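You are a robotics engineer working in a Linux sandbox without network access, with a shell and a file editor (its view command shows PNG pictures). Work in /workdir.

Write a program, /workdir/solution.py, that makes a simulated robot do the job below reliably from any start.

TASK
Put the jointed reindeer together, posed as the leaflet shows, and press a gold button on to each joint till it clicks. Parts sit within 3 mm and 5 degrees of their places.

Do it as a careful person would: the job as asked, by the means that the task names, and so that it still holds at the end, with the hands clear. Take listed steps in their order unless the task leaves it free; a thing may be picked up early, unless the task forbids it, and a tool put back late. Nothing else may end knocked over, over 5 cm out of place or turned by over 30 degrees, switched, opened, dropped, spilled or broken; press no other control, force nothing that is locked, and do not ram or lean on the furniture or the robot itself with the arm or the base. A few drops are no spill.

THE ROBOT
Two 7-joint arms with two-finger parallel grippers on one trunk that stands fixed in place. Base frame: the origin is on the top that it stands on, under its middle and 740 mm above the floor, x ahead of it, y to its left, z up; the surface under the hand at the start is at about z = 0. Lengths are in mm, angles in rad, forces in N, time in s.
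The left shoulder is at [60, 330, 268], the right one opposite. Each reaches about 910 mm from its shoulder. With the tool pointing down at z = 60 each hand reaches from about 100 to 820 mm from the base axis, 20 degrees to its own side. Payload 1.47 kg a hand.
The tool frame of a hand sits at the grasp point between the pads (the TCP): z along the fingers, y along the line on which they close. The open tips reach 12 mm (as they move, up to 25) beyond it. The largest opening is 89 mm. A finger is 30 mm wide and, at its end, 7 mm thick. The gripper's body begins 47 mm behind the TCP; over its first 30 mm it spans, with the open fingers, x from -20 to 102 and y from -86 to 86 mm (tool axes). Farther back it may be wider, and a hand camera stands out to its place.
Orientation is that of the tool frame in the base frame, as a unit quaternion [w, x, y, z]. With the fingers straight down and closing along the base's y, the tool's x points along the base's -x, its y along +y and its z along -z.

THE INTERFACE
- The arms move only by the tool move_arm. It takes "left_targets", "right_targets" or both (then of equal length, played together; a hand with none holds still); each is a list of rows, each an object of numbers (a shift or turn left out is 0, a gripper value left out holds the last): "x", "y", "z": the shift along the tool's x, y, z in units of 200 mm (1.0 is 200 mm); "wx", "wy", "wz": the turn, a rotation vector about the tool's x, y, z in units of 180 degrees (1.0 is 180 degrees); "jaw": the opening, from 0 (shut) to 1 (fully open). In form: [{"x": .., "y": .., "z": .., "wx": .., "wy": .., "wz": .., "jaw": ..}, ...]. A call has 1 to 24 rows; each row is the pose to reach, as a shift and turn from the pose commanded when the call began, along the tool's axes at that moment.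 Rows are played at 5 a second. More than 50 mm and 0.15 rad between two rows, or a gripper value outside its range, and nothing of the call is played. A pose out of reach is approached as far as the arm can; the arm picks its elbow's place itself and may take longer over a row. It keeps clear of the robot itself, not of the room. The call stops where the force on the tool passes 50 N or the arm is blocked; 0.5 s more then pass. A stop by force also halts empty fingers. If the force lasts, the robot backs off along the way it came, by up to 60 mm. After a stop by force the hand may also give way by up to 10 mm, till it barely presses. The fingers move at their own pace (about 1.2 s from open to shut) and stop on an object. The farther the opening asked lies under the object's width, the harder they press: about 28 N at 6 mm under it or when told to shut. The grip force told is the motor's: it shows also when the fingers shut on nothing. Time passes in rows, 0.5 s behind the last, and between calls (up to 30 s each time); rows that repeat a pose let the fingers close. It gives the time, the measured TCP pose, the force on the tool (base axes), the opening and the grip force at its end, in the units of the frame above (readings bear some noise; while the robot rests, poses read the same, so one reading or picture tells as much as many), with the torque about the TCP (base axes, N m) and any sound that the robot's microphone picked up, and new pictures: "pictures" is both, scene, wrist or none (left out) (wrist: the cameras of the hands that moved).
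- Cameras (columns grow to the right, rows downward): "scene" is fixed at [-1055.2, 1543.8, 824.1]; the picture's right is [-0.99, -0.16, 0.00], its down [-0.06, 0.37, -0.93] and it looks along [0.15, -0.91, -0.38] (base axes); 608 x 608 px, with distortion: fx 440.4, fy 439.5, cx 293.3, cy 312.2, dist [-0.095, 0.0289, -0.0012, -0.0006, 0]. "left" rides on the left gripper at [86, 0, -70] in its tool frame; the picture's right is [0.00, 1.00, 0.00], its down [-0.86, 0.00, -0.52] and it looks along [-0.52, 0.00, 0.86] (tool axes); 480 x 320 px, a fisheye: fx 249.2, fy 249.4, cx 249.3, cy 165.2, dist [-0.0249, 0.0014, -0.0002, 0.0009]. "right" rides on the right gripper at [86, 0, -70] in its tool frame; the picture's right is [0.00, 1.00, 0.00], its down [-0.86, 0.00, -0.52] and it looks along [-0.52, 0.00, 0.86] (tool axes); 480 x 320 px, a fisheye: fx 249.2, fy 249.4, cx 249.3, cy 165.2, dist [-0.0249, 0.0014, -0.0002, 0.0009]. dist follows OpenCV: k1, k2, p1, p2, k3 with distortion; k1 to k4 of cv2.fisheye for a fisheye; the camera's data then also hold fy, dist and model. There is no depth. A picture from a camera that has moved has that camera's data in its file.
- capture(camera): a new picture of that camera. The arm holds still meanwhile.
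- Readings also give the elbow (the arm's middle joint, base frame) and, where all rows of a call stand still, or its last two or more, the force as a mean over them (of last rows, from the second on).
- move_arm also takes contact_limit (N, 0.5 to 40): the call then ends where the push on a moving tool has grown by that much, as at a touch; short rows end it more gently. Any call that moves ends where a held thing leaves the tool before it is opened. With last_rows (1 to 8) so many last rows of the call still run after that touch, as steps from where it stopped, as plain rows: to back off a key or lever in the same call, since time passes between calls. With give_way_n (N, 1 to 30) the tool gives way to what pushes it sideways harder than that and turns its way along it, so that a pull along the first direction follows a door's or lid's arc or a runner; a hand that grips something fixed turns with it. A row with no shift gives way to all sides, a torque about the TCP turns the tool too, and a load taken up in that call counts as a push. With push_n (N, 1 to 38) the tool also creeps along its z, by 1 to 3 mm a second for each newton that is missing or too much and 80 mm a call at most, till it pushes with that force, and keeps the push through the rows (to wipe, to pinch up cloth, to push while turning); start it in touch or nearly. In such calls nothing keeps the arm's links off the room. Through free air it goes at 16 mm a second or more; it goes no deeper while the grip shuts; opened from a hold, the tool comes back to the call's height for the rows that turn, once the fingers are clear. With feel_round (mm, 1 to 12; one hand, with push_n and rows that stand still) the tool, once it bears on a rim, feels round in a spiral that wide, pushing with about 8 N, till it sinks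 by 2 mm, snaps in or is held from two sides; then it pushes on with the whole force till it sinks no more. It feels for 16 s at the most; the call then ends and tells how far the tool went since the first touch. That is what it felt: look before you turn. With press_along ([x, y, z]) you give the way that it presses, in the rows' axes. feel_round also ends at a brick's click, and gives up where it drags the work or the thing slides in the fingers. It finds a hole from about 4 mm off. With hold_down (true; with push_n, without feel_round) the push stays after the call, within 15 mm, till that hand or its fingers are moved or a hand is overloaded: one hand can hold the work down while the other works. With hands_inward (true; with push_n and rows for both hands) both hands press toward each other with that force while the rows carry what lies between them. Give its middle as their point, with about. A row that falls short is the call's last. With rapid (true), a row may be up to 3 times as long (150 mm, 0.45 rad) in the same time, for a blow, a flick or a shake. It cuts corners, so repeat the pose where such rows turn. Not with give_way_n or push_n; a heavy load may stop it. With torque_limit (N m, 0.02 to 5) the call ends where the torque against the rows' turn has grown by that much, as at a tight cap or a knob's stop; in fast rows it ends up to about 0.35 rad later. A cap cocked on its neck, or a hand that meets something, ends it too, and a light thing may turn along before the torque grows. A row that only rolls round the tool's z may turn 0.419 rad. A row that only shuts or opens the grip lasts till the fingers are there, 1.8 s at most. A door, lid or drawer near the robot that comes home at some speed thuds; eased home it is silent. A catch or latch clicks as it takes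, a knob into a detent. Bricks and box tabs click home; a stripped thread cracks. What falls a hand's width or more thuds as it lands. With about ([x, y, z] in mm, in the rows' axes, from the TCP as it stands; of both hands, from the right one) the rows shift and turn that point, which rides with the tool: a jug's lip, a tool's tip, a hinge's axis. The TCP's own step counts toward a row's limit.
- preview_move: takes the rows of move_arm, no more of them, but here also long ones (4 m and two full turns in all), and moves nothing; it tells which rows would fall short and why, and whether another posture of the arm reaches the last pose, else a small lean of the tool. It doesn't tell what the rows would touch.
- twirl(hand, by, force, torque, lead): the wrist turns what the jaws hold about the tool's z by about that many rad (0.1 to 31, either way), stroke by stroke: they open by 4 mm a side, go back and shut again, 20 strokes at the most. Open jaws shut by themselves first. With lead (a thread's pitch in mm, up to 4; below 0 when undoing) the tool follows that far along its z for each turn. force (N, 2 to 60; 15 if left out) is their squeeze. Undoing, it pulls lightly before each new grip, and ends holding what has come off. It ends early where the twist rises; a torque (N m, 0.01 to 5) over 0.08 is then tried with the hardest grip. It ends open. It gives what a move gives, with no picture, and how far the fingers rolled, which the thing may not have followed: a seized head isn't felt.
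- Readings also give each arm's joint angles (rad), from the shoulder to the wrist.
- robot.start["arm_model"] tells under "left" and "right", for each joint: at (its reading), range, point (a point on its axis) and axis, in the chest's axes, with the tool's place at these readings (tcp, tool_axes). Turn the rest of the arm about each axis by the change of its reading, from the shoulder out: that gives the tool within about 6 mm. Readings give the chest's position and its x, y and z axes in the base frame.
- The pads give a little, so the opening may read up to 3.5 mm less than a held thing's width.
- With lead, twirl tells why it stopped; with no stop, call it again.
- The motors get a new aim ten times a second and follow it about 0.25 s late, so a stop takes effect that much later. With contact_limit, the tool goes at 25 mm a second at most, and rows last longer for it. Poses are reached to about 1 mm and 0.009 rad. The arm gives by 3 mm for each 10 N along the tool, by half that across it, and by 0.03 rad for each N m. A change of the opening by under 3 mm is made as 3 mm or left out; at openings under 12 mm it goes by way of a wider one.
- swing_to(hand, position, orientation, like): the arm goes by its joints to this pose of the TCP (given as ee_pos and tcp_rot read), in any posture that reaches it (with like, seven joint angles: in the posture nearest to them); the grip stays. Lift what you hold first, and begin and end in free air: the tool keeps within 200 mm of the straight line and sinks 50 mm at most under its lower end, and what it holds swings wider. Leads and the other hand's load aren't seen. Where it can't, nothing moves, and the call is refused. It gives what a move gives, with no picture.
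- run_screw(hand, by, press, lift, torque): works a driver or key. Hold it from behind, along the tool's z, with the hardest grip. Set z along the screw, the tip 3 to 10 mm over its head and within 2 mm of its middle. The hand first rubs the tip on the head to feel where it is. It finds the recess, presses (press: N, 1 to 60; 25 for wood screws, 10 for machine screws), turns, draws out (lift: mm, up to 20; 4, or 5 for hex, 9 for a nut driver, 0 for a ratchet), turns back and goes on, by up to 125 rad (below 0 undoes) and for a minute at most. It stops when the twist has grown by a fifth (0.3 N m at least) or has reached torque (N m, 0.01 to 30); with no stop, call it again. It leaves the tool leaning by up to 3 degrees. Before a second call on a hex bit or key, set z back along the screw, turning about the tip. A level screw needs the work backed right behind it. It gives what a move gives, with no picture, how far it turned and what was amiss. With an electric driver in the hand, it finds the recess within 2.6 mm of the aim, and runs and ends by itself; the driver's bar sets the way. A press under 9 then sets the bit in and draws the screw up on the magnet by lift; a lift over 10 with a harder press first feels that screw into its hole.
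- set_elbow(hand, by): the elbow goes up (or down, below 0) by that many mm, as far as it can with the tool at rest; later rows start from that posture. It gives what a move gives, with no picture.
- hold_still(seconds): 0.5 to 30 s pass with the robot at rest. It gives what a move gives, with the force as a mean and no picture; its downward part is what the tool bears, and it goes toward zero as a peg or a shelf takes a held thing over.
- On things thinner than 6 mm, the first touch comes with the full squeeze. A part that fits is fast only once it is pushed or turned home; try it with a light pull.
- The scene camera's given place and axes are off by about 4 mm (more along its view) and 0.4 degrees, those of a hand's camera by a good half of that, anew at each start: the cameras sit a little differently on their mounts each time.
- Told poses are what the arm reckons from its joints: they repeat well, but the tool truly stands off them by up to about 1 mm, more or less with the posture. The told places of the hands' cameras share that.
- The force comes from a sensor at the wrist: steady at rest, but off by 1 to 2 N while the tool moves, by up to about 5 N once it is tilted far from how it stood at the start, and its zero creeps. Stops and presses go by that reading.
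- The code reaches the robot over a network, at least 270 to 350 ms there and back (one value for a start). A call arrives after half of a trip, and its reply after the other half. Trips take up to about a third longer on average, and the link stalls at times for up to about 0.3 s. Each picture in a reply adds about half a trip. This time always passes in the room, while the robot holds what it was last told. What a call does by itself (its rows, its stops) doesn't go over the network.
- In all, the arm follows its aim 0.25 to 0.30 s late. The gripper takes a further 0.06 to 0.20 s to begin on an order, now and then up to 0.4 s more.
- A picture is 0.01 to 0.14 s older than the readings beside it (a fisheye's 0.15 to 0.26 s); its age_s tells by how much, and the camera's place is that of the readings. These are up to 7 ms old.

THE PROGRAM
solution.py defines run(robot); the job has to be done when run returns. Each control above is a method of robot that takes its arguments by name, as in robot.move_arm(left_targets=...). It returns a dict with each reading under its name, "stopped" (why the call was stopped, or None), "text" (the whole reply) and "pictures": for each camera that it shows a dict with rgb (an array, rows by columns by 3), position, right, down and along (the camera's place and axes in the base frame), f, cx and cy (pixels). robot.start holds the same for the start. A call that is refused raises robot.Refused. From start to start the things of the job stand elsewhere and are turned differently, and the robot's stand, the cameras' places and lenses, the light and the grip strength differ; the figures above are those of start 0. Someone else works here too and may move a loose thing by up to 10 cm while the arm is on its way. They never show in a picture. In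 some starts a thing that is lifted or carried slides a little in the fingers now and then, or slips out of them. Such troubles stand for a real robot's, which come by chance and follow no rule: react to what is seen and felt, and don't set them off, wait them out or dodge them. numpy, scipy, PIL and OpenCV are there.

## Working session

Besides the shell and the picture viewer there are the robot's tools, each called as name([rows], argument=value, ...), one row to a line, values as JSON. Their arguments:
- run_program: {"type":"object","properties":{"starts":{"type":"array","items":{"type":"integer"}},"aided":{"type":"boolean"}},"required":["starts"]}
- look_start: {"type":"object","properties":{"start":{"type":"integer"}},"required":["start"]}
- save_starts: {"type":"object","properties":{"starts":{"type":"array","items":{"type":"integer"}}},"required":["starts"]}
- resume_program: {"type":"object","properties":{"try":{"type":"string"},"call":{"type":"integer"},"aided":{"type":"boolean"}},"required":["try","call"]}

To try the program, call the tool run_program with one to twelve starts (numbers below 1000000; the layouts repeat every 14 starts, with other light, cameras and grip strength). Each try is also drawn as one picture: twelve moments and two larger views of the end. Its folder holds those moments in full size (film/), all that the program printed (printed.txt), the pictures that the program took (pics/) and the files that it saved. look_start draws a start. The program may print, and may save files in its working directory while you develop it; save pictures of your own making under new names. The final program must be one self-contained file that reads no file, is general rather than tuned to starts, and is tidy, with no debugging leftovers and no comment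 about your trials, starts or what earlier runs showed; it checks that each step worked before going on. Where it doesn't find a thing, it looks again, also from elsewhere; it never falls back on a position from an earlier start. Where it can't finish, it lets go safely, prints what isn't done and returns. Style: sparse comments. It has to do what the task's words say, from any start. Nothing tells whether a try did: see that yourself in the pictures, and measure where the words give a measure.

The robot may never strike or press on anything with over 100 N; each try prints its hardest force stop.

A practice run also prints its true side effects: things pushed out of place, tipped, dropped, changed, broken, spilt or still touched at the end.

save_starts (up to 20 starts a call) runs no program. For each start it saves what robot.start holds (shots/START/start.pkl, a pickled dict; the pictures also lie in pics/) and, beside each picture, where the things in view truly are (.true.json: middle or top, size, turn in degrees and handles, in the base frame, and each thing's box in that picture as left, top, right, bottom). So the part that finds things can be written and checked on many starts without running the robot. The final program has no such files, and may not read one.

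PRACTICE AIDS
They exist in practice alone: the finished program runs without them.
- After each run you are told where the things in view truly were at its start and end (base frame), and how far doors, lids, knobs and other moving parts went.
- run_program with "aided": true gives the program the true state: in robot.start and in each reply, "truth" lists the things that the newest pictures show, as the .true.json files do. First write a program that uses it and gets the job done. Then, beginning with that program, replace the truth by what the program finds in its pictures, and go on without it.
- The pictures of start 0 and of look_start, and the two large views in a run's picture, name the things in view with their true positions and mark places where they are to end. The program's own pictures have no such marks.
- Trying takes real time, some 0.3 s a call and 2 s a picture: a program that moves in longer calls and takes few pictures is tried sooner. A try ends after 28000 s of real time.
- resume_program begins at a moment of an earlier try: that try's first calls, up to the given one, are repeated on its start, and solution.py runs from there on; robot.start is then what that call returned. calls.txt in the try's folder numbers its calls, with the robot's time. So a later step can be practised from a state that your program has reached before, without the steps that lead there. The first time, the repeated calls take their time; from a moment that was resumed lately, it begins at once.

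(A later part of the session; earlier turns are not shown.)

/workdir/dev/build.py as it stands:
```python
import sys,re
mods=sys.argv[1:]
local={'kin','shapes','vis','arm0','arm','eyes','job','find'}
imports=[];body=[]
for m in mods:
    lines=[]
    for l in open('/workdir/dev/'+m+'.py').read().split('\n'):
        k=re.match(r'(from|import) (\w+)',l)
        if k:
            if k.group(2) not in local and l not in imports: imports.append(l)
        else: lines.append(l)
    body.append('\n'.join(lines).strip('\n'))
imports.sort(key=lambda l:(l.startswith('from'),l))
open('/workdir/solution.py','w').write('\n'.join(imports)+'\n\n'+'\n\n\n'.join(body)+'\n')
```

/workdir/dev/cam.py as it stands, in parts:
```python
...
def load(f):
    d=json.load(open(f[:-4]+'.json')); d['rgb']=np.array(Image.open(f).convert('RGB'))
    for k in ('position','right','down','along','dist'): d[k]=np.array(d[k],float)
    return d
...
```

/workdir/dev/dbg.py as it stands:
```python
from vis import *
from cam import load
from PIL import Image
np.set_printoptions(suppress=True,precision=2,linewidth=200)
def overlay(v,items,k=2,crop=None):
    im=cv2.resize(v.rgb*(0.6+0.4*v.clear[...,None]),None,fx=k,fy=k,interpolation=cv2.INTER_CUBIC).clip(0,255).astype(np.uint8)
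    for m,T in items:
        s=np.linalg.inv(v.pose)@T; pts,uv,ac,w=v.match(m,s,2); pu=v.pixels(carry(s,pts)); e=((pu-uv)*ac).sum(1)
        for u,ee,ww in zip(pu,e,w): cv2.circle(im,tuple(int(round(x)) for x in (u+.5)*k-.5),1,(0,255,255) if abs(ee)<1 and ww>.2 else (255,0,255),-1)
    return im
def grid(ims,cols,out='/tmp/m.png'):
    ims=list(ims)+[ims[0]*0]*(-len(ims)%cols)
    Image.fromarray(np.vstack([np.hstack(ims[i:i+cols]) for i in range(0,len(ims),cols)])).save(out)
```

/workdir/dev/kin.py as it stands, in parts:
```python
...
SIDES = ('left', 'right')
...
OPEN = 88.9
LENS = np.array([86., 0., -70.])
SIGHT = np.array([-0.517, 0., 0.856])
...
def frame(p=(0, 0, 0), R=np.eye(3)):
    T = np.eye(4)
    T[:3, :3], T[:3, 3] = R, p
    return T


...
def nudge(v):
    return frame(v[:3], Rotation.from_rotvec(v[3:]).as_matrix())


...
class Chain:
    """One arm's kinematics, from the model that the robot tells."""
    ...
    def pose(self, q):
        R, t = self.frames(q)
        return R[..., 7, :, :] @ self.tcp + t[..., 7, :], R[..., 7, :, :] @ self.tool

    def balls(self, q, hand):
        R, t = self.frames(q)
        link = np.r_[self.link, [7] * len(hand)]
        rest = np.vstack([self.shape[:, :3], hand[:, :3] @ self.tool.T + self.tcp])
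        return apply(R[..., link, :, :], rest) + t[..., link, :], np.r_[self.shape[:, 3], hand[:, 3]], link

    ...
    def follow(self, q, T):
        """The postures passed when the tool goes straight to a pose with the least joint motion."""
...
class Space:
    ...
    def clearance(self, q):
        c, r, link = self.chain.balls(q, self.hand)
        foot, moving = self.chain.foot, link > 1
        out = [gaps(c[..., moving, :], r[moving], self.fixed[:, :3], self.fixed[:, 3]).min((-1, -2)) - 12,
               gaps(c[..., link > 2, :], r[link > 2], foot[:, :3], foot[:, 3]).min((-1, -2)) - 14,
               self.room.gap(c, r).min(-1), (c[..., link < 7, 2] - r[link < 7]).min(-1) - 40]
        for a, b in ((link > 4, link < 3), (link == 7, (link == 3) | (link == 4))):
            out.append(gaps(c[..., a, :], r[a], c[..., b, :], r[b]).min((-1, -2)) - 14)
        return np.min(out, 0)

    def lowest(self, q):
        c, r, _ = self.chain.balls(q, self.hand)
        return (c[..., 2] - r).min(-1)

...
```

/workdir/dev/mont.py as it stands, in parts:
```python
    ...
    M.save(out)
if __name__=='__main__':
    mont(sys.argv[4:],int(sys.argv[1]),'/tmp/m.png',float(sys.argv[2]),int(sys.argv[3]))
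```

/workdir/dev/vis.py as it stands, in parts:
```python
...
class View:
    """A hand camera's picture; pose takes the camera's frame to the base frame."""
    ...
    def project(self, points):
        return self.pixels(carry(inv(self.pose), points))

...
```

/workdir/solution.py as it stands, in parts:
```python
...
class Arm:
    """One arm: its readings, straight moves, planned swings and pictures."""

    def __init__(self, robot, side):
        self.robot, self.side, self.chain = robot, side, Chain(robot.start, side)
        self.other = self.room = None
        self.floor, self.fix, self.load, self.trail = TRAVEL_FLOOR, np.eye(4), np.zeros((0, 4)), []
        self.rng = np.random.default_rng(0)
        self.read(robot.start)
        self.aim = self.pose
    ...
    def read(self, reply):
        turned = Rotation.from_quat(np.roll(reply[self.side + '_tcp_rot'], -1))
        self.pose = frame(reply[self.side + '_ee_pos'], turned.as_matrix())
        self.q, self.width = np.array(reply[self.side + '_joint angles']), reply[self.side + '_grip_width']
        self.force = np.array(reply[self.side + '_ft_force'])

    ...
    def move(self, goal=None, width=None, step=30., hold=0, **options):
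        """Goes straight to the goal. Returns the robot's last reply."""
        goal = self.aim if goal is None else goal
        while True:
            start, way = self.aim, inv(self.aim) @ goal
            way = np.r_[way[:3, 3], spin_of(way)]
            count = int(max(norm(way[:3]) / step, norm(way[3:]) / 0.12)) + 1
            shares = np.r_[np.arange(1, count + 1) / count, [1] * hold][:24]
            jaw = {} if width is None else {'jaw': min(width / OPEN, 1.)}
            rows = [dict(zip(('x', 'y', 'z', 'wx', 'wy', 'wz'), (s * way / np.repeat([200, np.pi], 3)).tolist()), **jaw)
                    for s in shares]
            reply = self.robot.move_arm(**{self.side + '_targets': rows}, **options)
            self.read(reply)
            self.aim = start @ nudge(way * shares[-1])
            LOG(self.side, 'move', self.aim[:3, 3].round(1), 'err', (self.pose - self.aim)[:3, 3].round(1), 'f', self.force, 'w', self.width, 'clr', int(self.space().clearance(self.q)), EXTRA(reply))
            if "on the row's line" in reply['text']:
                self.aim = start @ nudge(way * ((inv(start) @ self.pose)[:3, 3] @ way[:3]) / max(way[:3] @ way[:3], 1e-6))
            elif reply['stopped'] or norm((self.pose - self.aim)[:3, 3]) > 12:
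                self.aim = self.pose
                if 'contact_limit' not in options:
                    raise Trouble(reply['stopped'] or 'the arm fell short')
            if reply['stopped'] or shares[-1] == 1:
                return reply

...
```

View /tmp/m.png

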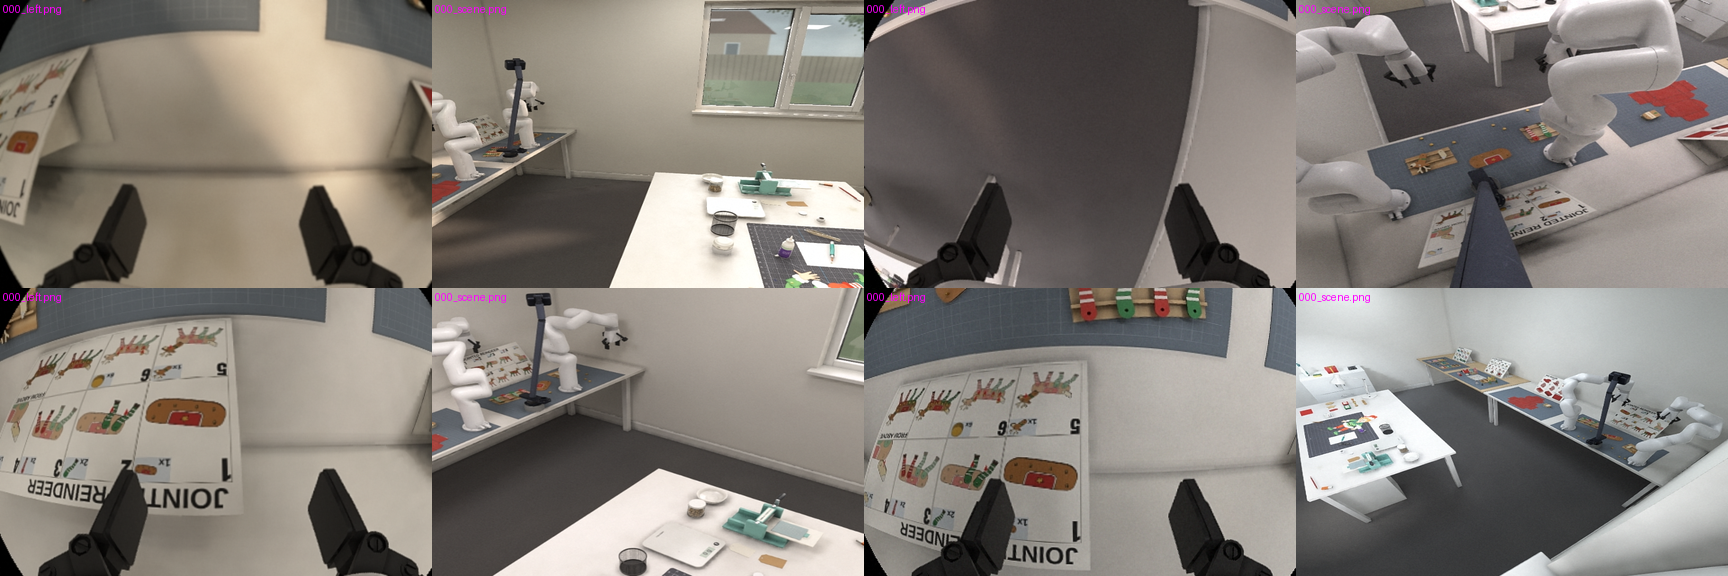

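```bash
cd /workdir/dev; python3 - <<'EOF'
s=open('kin.py').read()
s=s.replace('''        c, r, _ = self.chain.balls(q, self.hand)
        return (c[..., 2] - r).min(-1)''','''        c, r, link = self.chain.balls(q, self.hand)
        return (c[..., 2] - r)[..., link > 2].min(-1)''')
open('kin.py','w').write(s)
EOF
cat > fake.py <<'EOF'
import sys,pickle,runpy,os
sys.path.insert(0,'/workdir/dev')
from kin import *
class Refused(Exception): pass
class Fake:
    Refused=Refused
    def __init__(s,k):
        s.start=pickle.load(open('/workdir/shots/%d/start.pkl'%k,'rb')); s.C={a:Chain(s.start,a) for a in SIDES}
        s.q={a:np.array(s.start[a+'_joint angles']) for a in SIDES}; s.w={a:88.8 for a in SIDES}; s.calls=0
        s.aim={a:s.T(a) for a in SIDES}
        s.mount=frame(LENS,Rotation.from_matrix(np.c_[[0,1,0],np.cross(SIGHT,[0,1,0]),SIGHT]).as_matrix())
    def T(s,a): return frame(*s.C[a].pose(s.q[a]))
    def reply(s,text='',stopped=None):
        d=dict(text=text,stopped=stopped,pictures={}); s.calls+=1
        for a in SIDES:
            T=s.T(a); d[a+'_ee_pos']=T[:3,3].tolist(); d[a+'_tcp_rot']=np.roll(Rotation.from_matrix(T[:3,:3]).as_quat(),1).tolist(); d[a+'_joint angles']=s.q[a].tolist(); d[a+'_grip_width']=s.w[a]; d[a+'_ft_force']=[0,0,0]
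        return d
    def move_arm(s,**kw):
        for a in SIDES:
            rows=kw.get(a+'_targets')
            if rows:
                assert len(rows)<=24; A=s.aim[a]
                for r in rows:
                    s.aim[a]=A@nudge(np.array([r[k] for k in ('x','y','z','wx','wy','wz')])*np.repeat([200,np.pi],3))
                    s.q[a]=s.C[a].follow(s.q[a],s.aim[a])[0,-1]
                    if 'jaw' in r: s.w[a]=r['jaw']*OPEN
        return s.reply()
    def swing_to(s,hand,position,orientation,like): s.q[hand]=np.array(like); s.aim[hand]=s.T(hand); return s.reply()
    def render(s,pic,a): return pic['rgb']
    def capture(s,camera):
        d=s.reply(); p=dict(s.start['pictures'][camera]); T=s.T(camera)@s.mount
        p.update(position=T[:3,3],right=T[:3,0],down=T[:3,1],along=T[:3,2]); p['rgb']=s.render(p,camera); d['pictures'][camera]=p; return d
if __name__=='__main__':
    for k in sys.argv[1:]:
        os.makedirs('/tmp/fake/'+k,exist_ok=True); os.chdir('/tmp/fake/'+k); r=Fake(int(k))
        runpy.run_path('/workdir/solution.py')['run'](r); print(k,r.calls)
EOF
python3 build.py kin shapes vis arm dbg0 e7; time python3 fake.py 0 1 2 3 4 5 6 7 8 9 10 11 12 13; cat /tmp/fake/0/log.txt
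```

```text
0 22
1 23
2 26
3 24
4 23
5 22
6 25
7 23
8 27
9 24
10 26
11 23
12 24
13 23
    0 left move [462.1  -3.7 310. ] err [ 0.3  0.6 -0.2] f [0 0 0] w 88.8 clr 110 
    1 plan 2.1 7
    1 left swing [290. 330. 320.] [ 0.03 -0.87 -0.02  2.46 -0.01  1.55 -2.63] dq 0.0 clr 69 
    1 left move [290. 330. 320.] err [ 0. -0.  0.] f [0 0 0] w 88.8 clr 69 
    1 right move [ 185.8 -709.5  313.5] err [ 1.   0.3 -0.6] f [0 0 0] w 88.8 clr -275 
    1 plan 1.9 8
    1 right swing [ 290. -330.  320.] [-0.03 -0.87  0.02  2.46  0.01  1.55  2.11] dq 0.0 clr 69 
    1 right move [ 290. -330.  320.] err [ 0.  0. -0.] f [0 0 0] w 88.8 clr 69 
    1 plan 2.1 0
    1 left swing [290.  90. 320.] [ 0.5  -0.57  0.34  2.29 -0.01  1.34  1.29] dq 0.0 clr 61 
    1 left move [290.  90. 320.] err [0. 0. 0.] f [0 0 0] w 88.8 clr 61 
    1 ['text', 'stopped', 'pictures', 'left_ee_pos', 'left_tcp_rot', 'left_joint angles', 'left_grip_width', 'left_ft_force', 'right_ee_pos', 'right_tcp_rot', 'right_joint angles', 'right_grip_width', 'right_ft_force']
    1 plan 2.4 0
    1 left swing [290. 400. 320.] [-0.3  -0.97 -0.09  2.54  0.08  1.43 -0.87] dq 0.0 clr 32 
    1 left move [290. 400. 320.] err [-0. -0.  0.] f [0 0 0] w 88.8 clr 32 
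    1 ['text', 'stopped', 'pictures', 'left_ee_pos', 'left_tcp_rot', 'left_joint angles', 'left_grip_width', 'left_ft_force', 'right_ee_pos', 'right_tcp_rot', 'right_joint angles', 'right_grip_width', 'right_ft_force']
    1 plan 1.3 0
    1 right swing [290. -90. 320.] [ 0.44 -0.59  0.38  2.29  0.02  1.34  1.27] dq 0.0 clr 68 
    1 right move [290. -90. 320.] err [ 0. -0.  0.] f [0 0 0] w 88.8 clr 68 
    1 ['text', 'stopped', 'pictures', 'left_ee_pos', 'left_tcp_rot', 'left_joint angles', 'left_grip_width', 'left_ft_force', 'right_ee_pos', 'right_tcp_rot', 'right_joint angles', 'right_grip_width', 'right_ft_force']
    1 plan 2.4 0
    1 right swing [ 290. -400.  320.] [-0.35 -0.96 -0.07  2.54  0.1   1.43 -0.89] dq 0.0 clr 35 
    1 right move [ 290. -400.  320.] err [ 0. -0. -0.] f [0 0 0] w 88.8 clr 35 
    1 ['text', 'stopped', 'pictures', 'left_ee_pos', 'left_tcp_rot', 'left_joint angles', 'left_grip_width', 'left_ft_force', 'right_ee_pos', 'right_tcp_rot', 'right_joint angles', 'right_grip_width', 'right_ft_force']
real	0m16.712s
user	0m14.494s
sys	0m2.390s
```

run_program(starts=[0,1,4,8,3,19,12,29], aided=true)

```text
start 0: the program ran to its end; ended at 37 s after 22 calls; force stops 0; side effects: none; picture: runs/012_start0/film.png
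truly, at the start (base frame, mm): reindeer body middle [196.0, -420.0, 7.0], turned -91.0 degrees; reindeer hind leg middle [188.0, -72.0, 14.0], turned -72.0 degrees; reindeer hind leg middle [223.0, -181.0, 14.0], turned -72.0 degrees; reindeer foreleg middle [205.0, -127.0, 14.0], turned -72.0 degrees; reindeer foreleg middle [240.0, -236.0, 14.0], turned -72.0 degrees; reindeer tail middle [194.0, -599.0, 14.0], turned -90.0 degrees; reindeer head middle [209.0, -695.0, 14.0], turned -90.0 degrees; snap button middle [18.0, -558.0, 5.0], turned -86.0 degrees; snap button middle [14.0, -625.0, 5.0], turned -87.0 degrees; snap button middle [32.0, -589.0, 5.0], turned -86.0 degrees; ribbed rest middle [205.0, -655.0, 6.0], turned 0.0 degrees; ribbed rest middle [213.0, -154.0, 6.0], turned 18.0 degrees
truly, at the end (base frame, mm): reindeer body middle [196.0, -420.0, 7.0], turned -91.0 degrees; reindeer hind leg middle [188.0, -72.0, 14.0], turned -72.0 degrees; reindeer hind leg middle [223.0, -181.0, 14.0], turned -72.0 degrees; reindeer foreleg middle [205.0, -127.0, 14.0], turned -72.0 degrees; reindeer foreleg middle [240.0, -236.0, 14.0], turned -72.0 degrees; reindeer tail middle [194.0, -599.0, 14.0], turned -90.0 degrees; reindeer head middle [209.0, -695.0, 14.0], turned -90.0 degrees; snap button middle [93.0, -208.0, 5.0], turned -51.0 degrees; snap button middle [-19.0, -169.0, 5.0], turned -62.0 degrees; snap button middle [48.0, -162.0, 5.0], turned -88.0 degrees; leaflet middle [494.0, -438.0, 131.0], turned -86.0 degrees; gift tag bundle middle [237.0, 375.0, 11.0], turned -86.0 degrees; red mailer right lid wing middle [253.0, 494.0, 1.0], turned to 0.0 degrees (shut 90.0, open 0.0); red mailer right back ear middle [172.0, 483.0, 1.0], turned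 to 0.0 degrees (shut 90.0, open 0.0); red mailer tuck flap middle [325.0, 590.0, 1.0], turned to -0.0 degrees (shut 90.0, open 0.0); red mailer lid middle [251.0, 590.0, 1.0], turned to -0.0 degrees (shut 90.0, open 0.0)
truly, parts that move: red mailer right lid wing turns from 90 (shut) to 0 (open) degrees: 0 at the start, 0 to 0 on the way, 0 at the end; red mailer right back ear turns from 90 (shut) to 0 (open) degrees: 0 at the start, 0 to 0 on the way, 0 at the end; red mailer right inner wall turns from 90 (shut) to 0 (open) degrees: 0 at the start, 0 to 0 on the way, 0 at the end; red mailer right wall top turns from 90 (shut) to 0 (open) degrees: 0 at the start, 0 to 0 on the way, 0 at the end; red mailer tuck flap turns from 90 (shut) to 0 (open) degrees: -0 at the start, -0 to -0 on the way, -0 at the end; red mailer lid turns from 90 (shut) to 0 (open) degrees: -0 at the start, -0 to -0 on the way, -0 at the end

start 1: the program ran to its end; ended at 42 s after 23 calls; force stops 0; side effects: none; picture: runs/012_start1/film.png
truly, at the start (base frame, mm): reindeer body middle [144.0, -75.0, 7.0], turned 93.0 degrees; reindeer hind leg middle [215.0, -455.0, 14.0], turned 91.0 degrees; reindeer hind leg middle [213.0, -341.0, 14.0], turned 91.0 degrees; reindeer foreleg middle [214.0, -397.0, 14.0], turned 91.0 degrees; reindeer foreleg middle [212.0, -283.0, 14.0], turned 91.0 degrees; reindeer tail middle [231.0, 81.0, 14.0], turned 91.0 degrees; reindeer head middle [214.0, 177.0, 14.0], turned 91.0 degrees; snap button middle [288.0, 18.0, 5.0], turned 99.0 degrees; snap button middle [288.0, -201.0, 5.0], turned 69.0 degrees; snap button middle [312.0, 105.0, 5.0], turned 107.0 degrees; snap button middle [331.0, -169.0, 5.0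], turned 91.0 degrees; snap button middle [368.0, 130.0, 5.0], turned 87.0 degrees; snap button middle [372.0, -349.0, 5.0], turned 56.0 degrees; ribbed rest middle [214.0, -369.0, 6.0], turned -179.0 degrees; ribbed rest middle [218.0, 137.0, 6.0], turned -179.0 degrees
truly, at the end (base frame, mm): reindeer body middle [144.0, -75.0, 7.0], turned 93.0 degrees; reindeer hind leg middle [215.0, -455.0, 14.0], turned 91.0 degrees; reindeer hind leg middle [213.0, -341.0, 14.0], turned 91.0 degrees; reindeer foreleg middle [214.0, -397.0, 14.0], turned 91.0 degrees; reindeer foreleg middle [212.0, -283.0, 14.0], turned 91.0 degrees; reindeer tail middle [231.0, 81.0, 14.0], turned 91.0 degrees; reindeer head middle [214.0, 177.0, 14.0], turned 91.0 degrees; snap button middle [288.0, 18.0, 5.0], turned 99.0 degrees; snap button middle [288.0, -201.0, 5.0], turned 69.0 degrees; snap button middle [312.0, 105.0, 5.0], turned 107.0 degrees; snap button middle [331.0, -169.0, 5.0], turned 91.0 degrees; snap button middle [368.0, 130.0, 5.0], turned 87.0 degrees; snap button middle [372.0, -349.0, 5.0], turned 56.0 degrees; ribbed rest middle [214.0, -369.0, 6.0], turned -179.0 degrees; ribbed rest middle [218.0, 137.0, 6.0], turned -179.0 degrees

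start 4: the program ran to its end; ended at 38 s after 23 calls; force stops 0; side effects: none; picture: runs/012_start4/film.png
truly, at the start (base frame, mm): reindeer body middle [214.0, -278.0, 7.0], turned -57.0 degrees; reindeer hind leg middle [234.0, 38.0, 14.0], turned -98.0 degrees; reindeer hind leg middle [218.0, -75.0, 14.0], turned -98.0 degrees; reindeer foreleg middle [225.0, -19.0, 14.0], turned -98.0 degrees; reindeer foreleg middle [209.0, -132.0, 14.0], turned -98.0 degrees; reindeer tail middle [276.0, -465.0, 14.0], turned -93.0 degrees; reindeer head middle [286.0, -561.0, 14.0], turned -93.0 degrees; snap button middle [92.0, -500.0, 5.0], turned -82.0 degrees; snap button middle [148.0, -575.0, 5.0], turned -60.0 degrees; snap button middle [48.0, -486.0, 5.0], turned -62.0 degrees; leaflet middle [492.0, -225.0, 131.0], turned -88.0 degrees; ribbed rest middle [285.0, -521.0, 6.0], turned -3.0 degrees; ribbed rest middle [221.0, -47.0, 6.0], turned -8.0 degrees
truly, at the end (base frame, mm): reindeer body middle [214.0, -278.0, 7.0], turned -57.0 degrees; reindeer hind leg middle [234.0, 38.0, 14.0], turned -98.0 degrees; reindeer hind leg middle [218.0, -75.0, 14.0], turned -98.0 degrees; reindeer foreleg middle [225.0, -19.0, 14.0], turned -98.0 degrees; reindeer foreleg middle [209.0, -132.0, 14.0], turned -98.0 degrees; reindeer tail middle [276.0, -465.0, 14.0], turned -93.0 degrees; reindeer head middle [286.0, -561.0, 14.0], turned -93.0 degrees; snap button middle [92.0, -500.0, 5.0], turned -82.0 degrees; snap button middle [101.0, -216.0, 5.0], turned -65.0 degrees; snap button middle [148.0, -575.0, 5.0], turned -60.0 degrees; snap button middle [110.0, -124.0, 5.0], turned -84.0 degrees; snap button middle [48.0, -486.0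, 5.0], turned -62.0 degrees; snap button middle [20.0, -73.0, 5.0], turned -104.0 degrees; gift tag bundle middle [237.0, 475.0, 11.0], turned -86.0 degrees; ribbed rest middle [285.0, -521.0, 6.0], turned -3.0 degrees; leaflet middle [492.0, -225.0, 131.0], turned -88.0 degrees
truly, parts that move: red mailer right inner wall turns from 90 (shut) to 0 (open) degrees: 0 at the start, 0 to 0 on the way, 0 at the end; red mailer right back ear turns from 90 (shut) to 0 (open) degrees: 0 at the start, 0 to 0 on the way, 0 at the end; red mailer right wall top turns from 90 (shut) to 0 (open) degrees: 0 at the start, 0 to 0 on the way, 0 at the end; red mailer right outer wall turns from 90 (shut) to 0 (open) degrees: -0 at the start, -0 to -0 on the way, -0 at the end

start 8: the program ran to its end; ended at 46 s after 27 calls; force stops 0; side effects: none; picture: runs/012_start8/film.png
truly, at the start (base frame, mm): reindeer body middle [214.0, -5.0, 7.0], turned -62.0 degrees; reindeer hind leg middle [268.0, 360.0, 14.0], turned -83.0 degrees; reindeer hind leg middle [282.0, 247.0, 14.0], turned -83.0 degrees; reindeer foreleg middle [274.0, 303.0, 14.0], turned -83.0 degrees; reindeer foreleg middle [288.0, 190.0, 14.0], turned -83.0 degrees; reindeer tail middle [182.0, -182.0, 14.0], turned -97.0 degrees; reindeer head middle [186.0, -279.0, 14.0], turned -97.0 degrees; snap button middle [157.0, 166.0, 5.0], turned -99.0 degrees; leaflet middle [509.0, -15.0, 131.0], turned -88.0 degrees; ribbed rest middle [278.0, 275.0, 6.0], turned 7.0 degrees; ribbed rest middle [187.0, -239.0, 6.0], turned -7.0 degrees
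truly, at the end (base frame, mm): reindeer body middle [214.0, -5.0, 7.0], turned -62.0 degrees; reindeer hind leg middle [268.0, 360.0, 14.0], turned -83.0 degrees; reindeer hind leg middle [282.0, 247.0, 14.0], turned -83.0 degrees; reindeer foreleg middle [274.0, 303.0, 14.0], turned -83.0 degrees; reindeer foreleg middle [288.0, 190.0, 14.0], turned -83.0 degrees; reindeer tail middle [182.0, -182.0, 14.0], turned -97.0 degrees; reindeer head middle [186.0, -279.0, 14.0], turned -97.0 degrees; snap button middle [70.0, -113.0, 5.0], turned -123.0 degrees; snap button middle [4.0, 163.0, 5.0], turned -58.0 degrees; snap button middle [9.0, -221.0, 5.0], turned -123.0 degrees; snap button middle [13.0, 117.0, 5.0], turned -63.0 degrees; snap button middle [21.0, -259.0, 5.0], turned -80.0 degrees; snap button middle [157.0, 166.0, 5.0], turned -99.0 degrees; ribbed rest middle [278.0, 275.0, 6.0], turned 7.0 degrees; ribbed rest middle [187.0, -239.0, 6.0], turned -7.0 degrees

start 3: the program ran to its end; ended at 40 s after 24 calls; force stops 0; side effects: none; picture: runs/012_start3/film.png
truly, at the start (base frame, mm): reindeer body middle [192.0, -386.0, 7.0], turned -108.0 degrees; reindeer hind leg middle [140.0, -57.0, 14.0], turned -73.0 degrees; reindeer hind leg middle [173.0, -166.0, 14.0], turned -73.0 degrees; reindeer foreleg middle [156.0, -113.0, 14.0], turned -73.0 degrees; reindeer foreleg middle [190.0, -222.0, 14.0], turned -73.0 degrees; reindeer tail middle [209.0, -583.0, 14.0], turned -69.0 degrees; reindeer head middle [258.0, -668.0, 14.0], turned -69.0 degrees; snap button middle [96.0, -607.0, 5.0], turned -118.0 degrees; snap button middle [-3.0, -226.0, 5.0], turned -112.0 degrees; snap button middle [105.0, -661.0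, 5.0], turned -124.0 degrees; snap button middle [-7.0, -132.0, 5.0], turned -104.0 degrees; snap button middle [9.0, -523.0, 5.0], turned -127.0 degrees; snap button middle [8.0, -88.0, 5.0], turned -98.0 degrees; ribbed rest middle [240.0, -631.0, 6.0], turned 21.0 degrees; leaflet middle [513.0, -429.0, 131.0], turned -93.0 degrees; ribbed rest middle [164.0, -139.0, 6.0], turned 17.0 degrees
truly, at the end (base frame, mm): reindeer body middle [192.0, -386.0, 7.0], turned -108.0 degrees; reindeer hind leg middle [140.0, -57.0, 14.0], turned -73.0 degrees; reindeer hind leg middle [173.0, -166.0, 14.0], turned -73.0 degrees; reindeer foreleg middle [156.0, -113.0, 14.0], turned -73.0 degrees; reindeer foreleg middle [190.0, -222.0, 14.0], turned -73.0 degrees; reindeer tail middle [209.0, -583.0, 14.0], turned -69.0 degrees; reindeer head middle [258.0, -668.0, 14.0], turned -69.0 degrees; snap button middle [96.0, -607.0, 5.0], turned -118.0 degrees; snap button middle [-3.0, -226.0, 5.0], turned -112.0 degrees; snap button middle [105.0, -661.0, 5.0], turned -124.0 degrees; snap button middle [-7.0, -132.0, 5.0], turned -104.0 degrees; snap button middle [9.0, -523.0, 5.0], turned -127.0 degrees; snap button middle [8.0, -88.0, 5.0], turned -98.0 degrees; gift tag bundle middle [237.0, 375.0, 11.0], turned -86.0 degrees; leaflet middle [513.0, -429.0, 131.0], turned -93.0 degrees; red mailer right lid wing middle [253.0, 494.0, 1.0], turned to 0.0 degrees (shut 90.0, open 0.0)
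truly, parts that move: red mailer right lid wing turns from 90 (shut) to 0 (open) degrees: 0 at the start, 0 to 0 on the way, 0 at the end; red mailer right back ear turns from 90 (shut) to 0 (open) degrees: 0 at the start, 0 to 0 on the way, 0 at the end

start 19: the program ran to its end; ended at 39 s after 23 calls; force stops 0; side effects: none; picture: runs/012_start19/film.png
truly, at the start (base frame, mm): reindeer body middle [140.0, 31.0, 7.0], turned -60.0 degrees; reindeer hind leg middle [230.0, 372.0, 14.0], turned -97.0 degrees; reindeer hind leg middle [216.0, 259.0, 14.0], turned -97.0 degrees; reindeer foreleg middle [222.0, 315.0, 14.0], turned -97.0 degrees; reindeer foreleg middle [209.0, 202.0, 14.0], turned -97.0 degrees; reindeer tail middle [194.0, -181.0, 14.0], turned -75.0 degrees; reindeer head middle [235.0, -270.0, 14.0], turned -75.0 degrees; snap button middle [-17.0, -106.0, 5.0], turned -86.0 degrees; snap button middle [72.0, 182.0, 5.0], turned -63.0 degrees; snap button middle [89.0, -137.0, 5.0], turned -53.0 degrees; snap button middle [37.0, 248.0, 5.0], turned -84.0 degrees; snap button middle [74.0, -201.0, 5.0], turned -104.0 degrees; snap button middle [78.0, 215.0, 5.0], turned -85.0 degrees; leaflet middle [517.0, -46.0, 131.0], turned -95.0 degrees; ribbed rest middle [219.0, 287.0, 6.0], turned -7.0 degrees; ribbed rest middle [221.0, -232.0, 6.0], turned 15.0 degrees
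truly, at the end (base frame, mm): reindeer body middle [140.0, 31.0, 7.0], turned -60.0 degrees; reindeer hind leg middle [230.0, 372.0, 14.0], turned -97.0 degrees; reindeer hind leg middle [216.0, 259.0, 14.0], turned -97.0 degrees; reindeer foreleg middle [222.0, 315.0, 14.0], turned -97.0 degrees; reindeer foreleg middle [209.0, 202.0, 14.0], turned -97.0 degrees; reindeer tail middle [194.0, -181.0, 14.0], turned -75.0 degrees; reindeer head middle [235.0, -270.0, 14.0], turned -75.0 degrees; snap button middle [-17.0, -106.0, 5.0], turned -86.0 degrees; snap button middle [72.0, 182.0, 5.0], turned -63.0 degrees; snap button middle [89.0, -137.0, 5.0], turned -53.0 degrees; snap button middle [37.0, 248.0, 5.0], turned -84.0 degrees; snap button middle [74.0, -201.0, 5.0], turned -104.0 degrees; snap button middle [78.0, 215.0, 5.0], turned -85.0 degrees; ribbed rest middle [219.0, 287.0, 6.0], turned -7.0 degrees; ribbed rest middle [221.0, -232.0, 6.0], turned 15.0 degrees

start 12: the program ran to its end; ended at 42 s after 24 calls; force stops 0; side effects: none; picture: runs/012_start12/film.png
truly, at the start (base frame, mm): reindeer body middle [147.0, 11.0, 7.0], turned -56.0 degrees; reindeer hind leg middle [260.0, 346.0, 14.0], turned -115.0 degrees; reindeer hind leg middle [212.0, 242.0, 14.0], turned -115.0 degrees; reindeer foreleg middle [236.0, 294.0, 14.0], turned -115.0 degrees; reindeer foreleg middle [188.0, 190.0, 14.0], turned -115.0 degrees; reindeer tail middle [236.0, -202.0, 14.0], turned -119.0 degrees; reindeer head middle [202.0, -293.0, 14.0], turned -119.0 degrees; leaflet middle [521.0, -47.0, 131.0], turned -91.0 degrees; ribbed rest middle [219.0, -257.0, 6.0], turned -29.0 degrees; ribbed rest middle [224.0, 268.0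, 6.0], turned -25.0 degrees
truly, at the end (base frame, mm): reindeer body middle [147.0, 11.0, 7.0], turned -56.0 degrees; reindeer hind leg middle [260.0, 346.0, 14.0], turned -115.0 degrees; reindeer hind leg middle [212.0, 242.0, 14.0], turned -115.0 degrees; reindeer foreleg middle [236.0, 294.0, 14.0], turned -115.0 degrees; reindeer foreleg middle [188.0, 190.0, 14.0], turned -115.0 degrees; reindeer tail middle [236.0, -202.0, 14.0], turned -119.0 degrees; reindeer head middle [202.0, -293.0, 14.0], turned -119.0 degrees; snap button middle [-7.0, -158.0, 5.0], turned -72.0 degrees; snap button middle [78.0, 183.0, 5.0], turned -86.0 degrees; snap button middle [33.0, -209.0, 5.0], turned -62.0 degrees; snap button middle [34.0, 222.0, 5.0], turned -99.0 degrees; snap button middle [77.0, -210.0, 5.0], turned -90.0 degrees; snap button middle [-5.0, 199.0, 5.0], turned -92.0 degrees; ribbed rest middle [224.0, 268.0, 6.0], turned -25.0 degrees; ribbed rest middle [219.0, -257.0, 6.0], turned -29.0 degrees

start 29: the program ran to its end; ended at 36 s after 22 calls; force stops 0; side effects: none; picture: runs/012_start29/film.png
truly, at the start (base frame, mm): reindeer body middle [144.0, -75.0, 7.0], turned 93.0 degrees; reindeer hind leg middle [215.0, -455.0, 14.0], turned 91.0 degrees; reindeer hind leg middle [213.0, -341.0, 14.0], turned 91.0 degrees; reindeer foreleg middle [214.0, -397.0, 14.0], turned 91.0 degrees; reindeer foreleg middle [212.0, -283.0, 14.0], turned 91.0 degrees; reindeer tail middle [231.0, 81.0, 14.0], turned 91.0 degrees; reindeer head middle [214.0, 177.0, 14.0], turned 91.0 degrees; snap button middle [288.0, 18.0, 5.0], turned 99.0 degrees; snap button middle [288.0, -201.0, 5.0], turned 69.0 degrees; snap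 button middle [312.0, 105.0, 5.0], turned 107.0 degrees; snap button middle [331.0, -169.0, 5.0], turned 91.0 degrees; snap button middle [368.0, 130.0, 5.0], turned 87.0 degrees; snap button middle [372.0, -349.0, 5.0], turned 56.0 degrees; ribbed rest middle [218.0, 137.0, 6.0], turned -179.0 degrees; ribbed rest middle [214.0, -369.0, 6.0], turned -179.0 degrees
truly, at the end (base frame, mm): reindeer body middle [144.0, -75.0, 7.0], turned 93.0 degrees; reindeer hind leg middle [215.0, -455.0, 14.0], turned 91.0 degrees; reindeer hind leg middle [213.0, -341.0, 14.0], turned 91.0 degrees; reindeer foreleg middle [214.0, -397.0, 14.0], turned 91.0 degrees; reindeer foreleg middle [212.0, -283.0, 14.0], turned 91.0 degrees; reindeer tail middle [231.0, 81.0, 14.0], turned 91.0 degrees; reindeer head middle [214.0, 177.0, 14.0], turned 91.0 degrees; snap button middle [288.0, 18.0, 5.0], turned 99.0 degrees; snap button middle [288.0, -201.0, 5.0], turned 69.0 degrees; snap button middle [312.0, 105.0, 5.0], turned 107.0 degrees; snap button middle [331.0, -169.0, 5.0], turned 91.0 degrees; snap button middle [368.0, 130.0, 5.0], turned 87.0 degrees; snap button middle [372.0, -349.0, 5.0], turned 56.0 degrees; ribbed rest middle [214.0, -369.0, 6.0], turned -179.0 degrees; ribbed rest middle [218.0, 137.0, 6.0], turned -179.0 degrees
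```

```bash
cd /workdir; grep -h -E "REFUS|NOROUTE" runs/012*/log.txt; grep -m1 pictures runs/012_start0/log.txt; cat > /tmp/t.py <<'EOF'
import sys; sys.path.insert(0,'/workdir/dev')
from dbg import *
import glob,pickle
ims=[]
for f in sorted(glob.glob('/workdir/runs/012*/views.pkl')):
    for d in pickle.load(open(f,'rb')):
        im=d['pic']['rgb'].copy(); cv2.drawContours(im,cv2.findContours(d['clear'],cv2.RETR_LIST,cv2.CHAIN_APPROX_NONE)[0],-1,(255,0,255)); ims.append(cv2.resize(im,None,fx=.8,fy=.8,interpolation=cv2.INTER_AREA))
grid(ims,4)
EOF
python3 /tmp/t.py
```

```text
    2 ['stopped', 'text', 'taken', 'truth', 'pictures']
```

View /tmp/m.png

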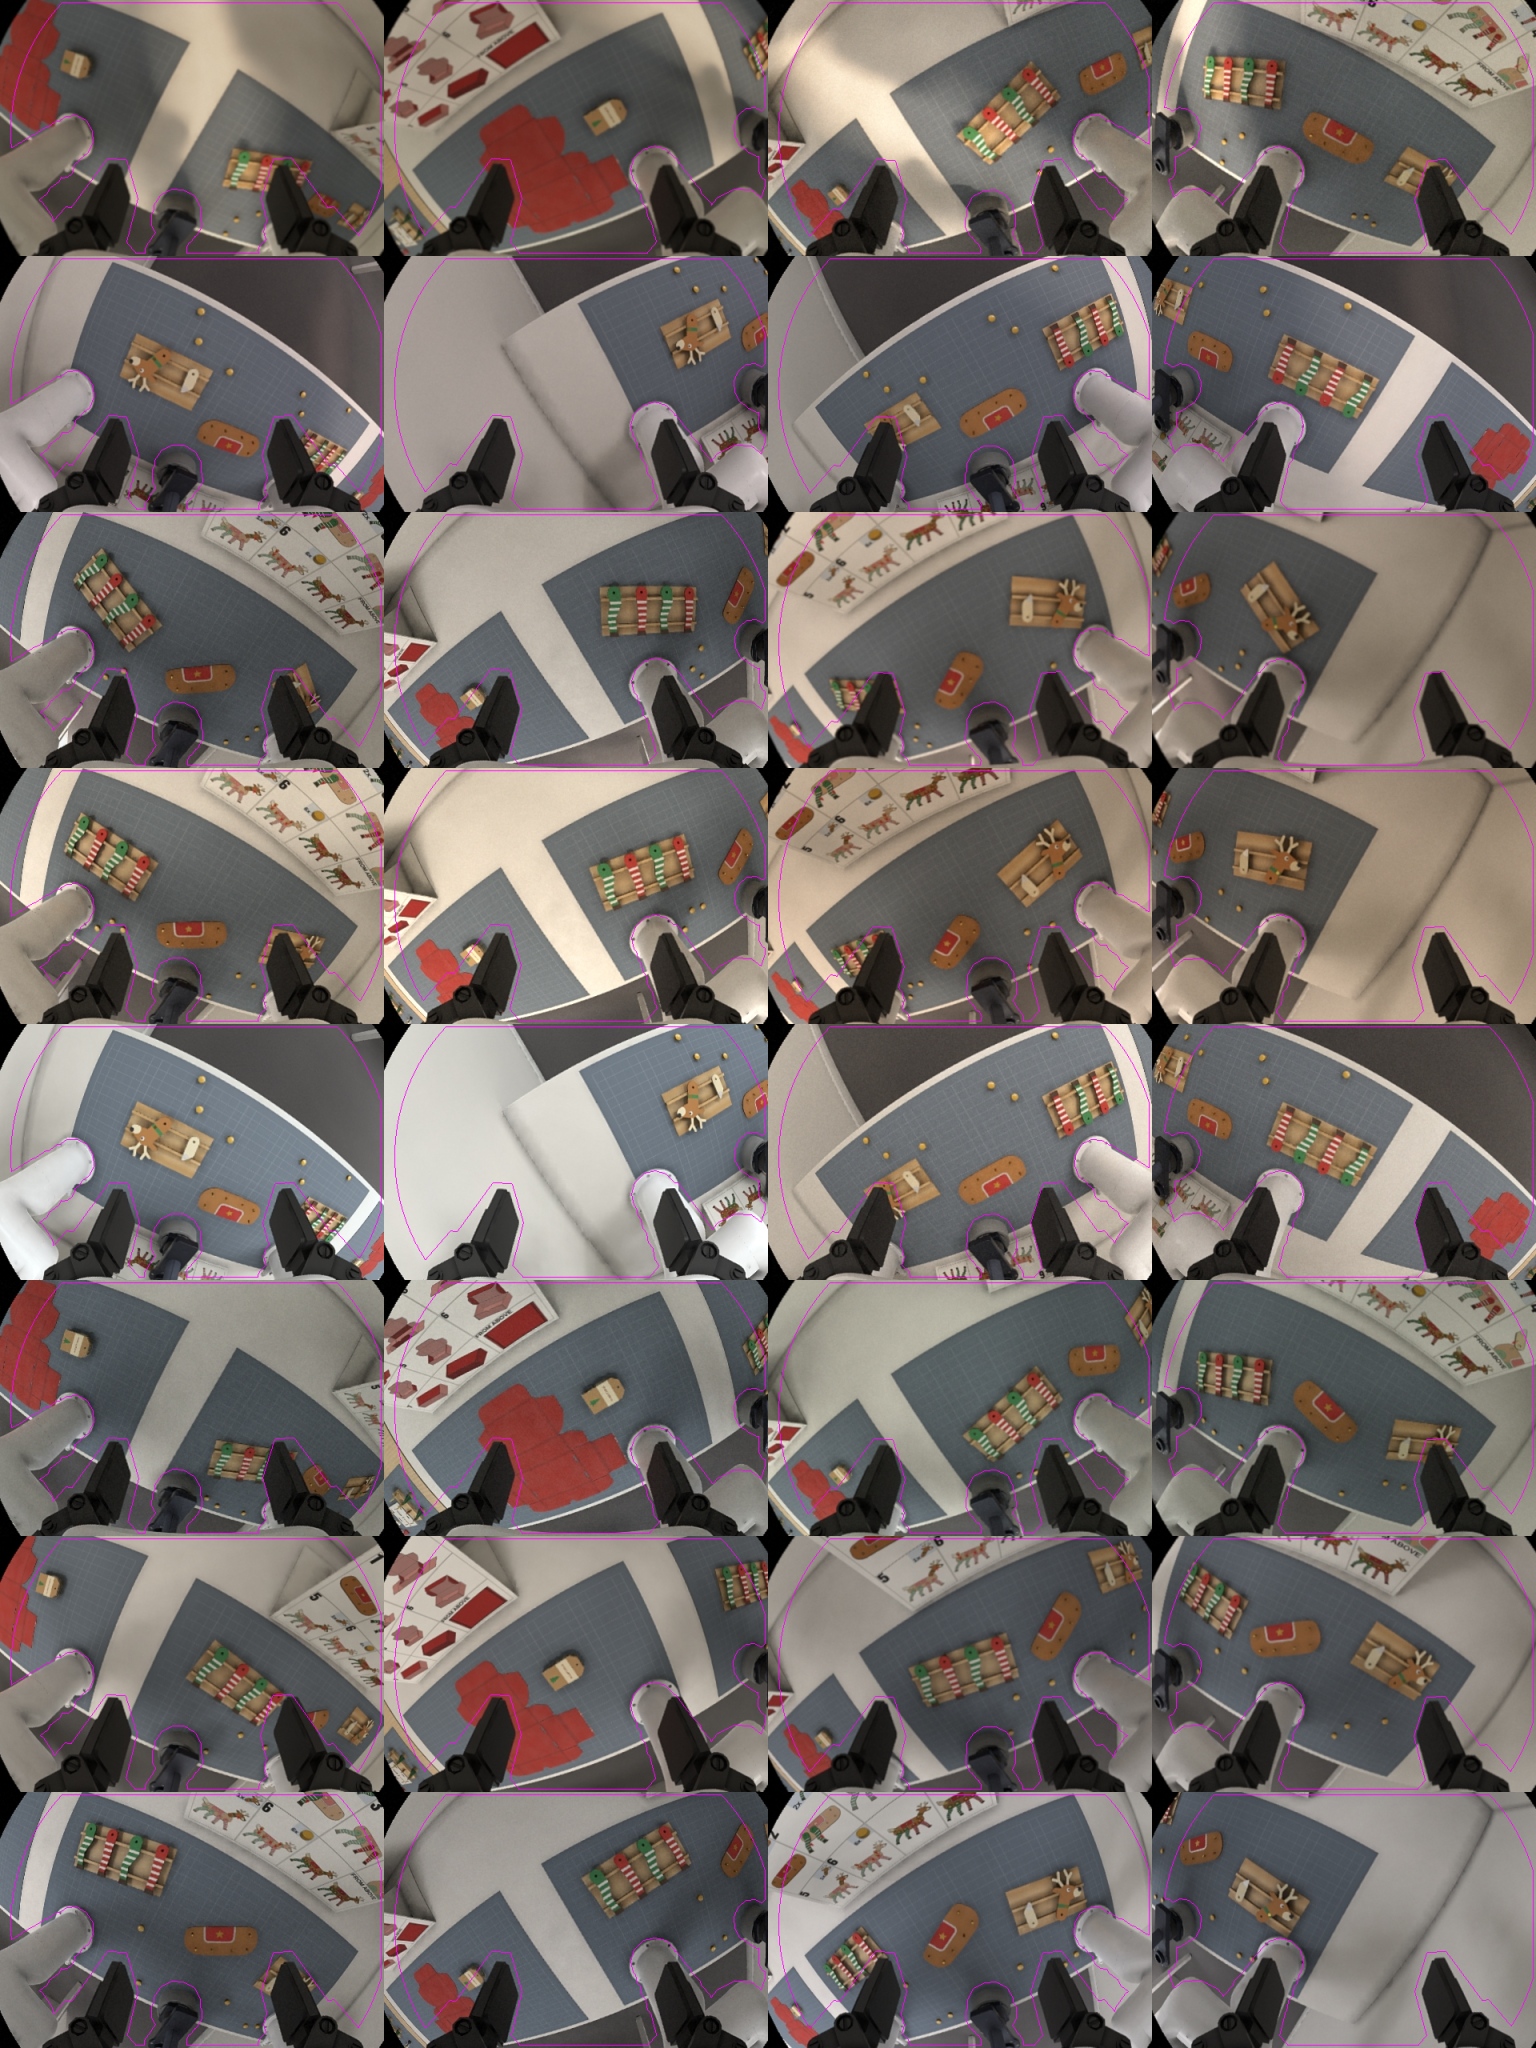

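```bash
cd /workdir; cat > /tmp/t.py <<'EOF'
import sys; sys.path.insert(0,'/workdir/dev')
from dbg import *
ims=[]
for f,P in [('008_start10/pics/062',(75,-222,5)),('008_start10/pics/062',(47,-176,5)),('008_start10/pics/062',(32,-131,5)),('010_start10/pics/172',(47,-176,5)),('010_start10/pics/176',(32,-131,5)),('010_start10/pics/176',(47,-176,5)),('010_start10/pics/213',(32,-131,5)),('010_start10/pics/216',(32,-131,5)),('010_start10/pics/216',(47,-176,5)),('010_start10/pics/179',None),('010_start10/pics/220',None),('010_start10/pics/185',None),('010_start10/pics/225',None),('010_start10/pics/205',(174,1,13)),('010_start10/pics/244',(210,-83,13))]:
    p=load('/workdir/runs/'+f+'_right.png'); v=View(p)
    u=v.project(np.array(P,float)) if P else np.array([252,212.])
    ims.append(cv2.resize(cv2.getRectSubPix(p['rgb'],(60,60),tuple(u.round()+.5)),None,fx=5,fy=5,interpolation=cv2.INTER_CUBIC))
grid(ims,5)
EOF
python3 /tmp/t.py
```

```text
(no output)
```

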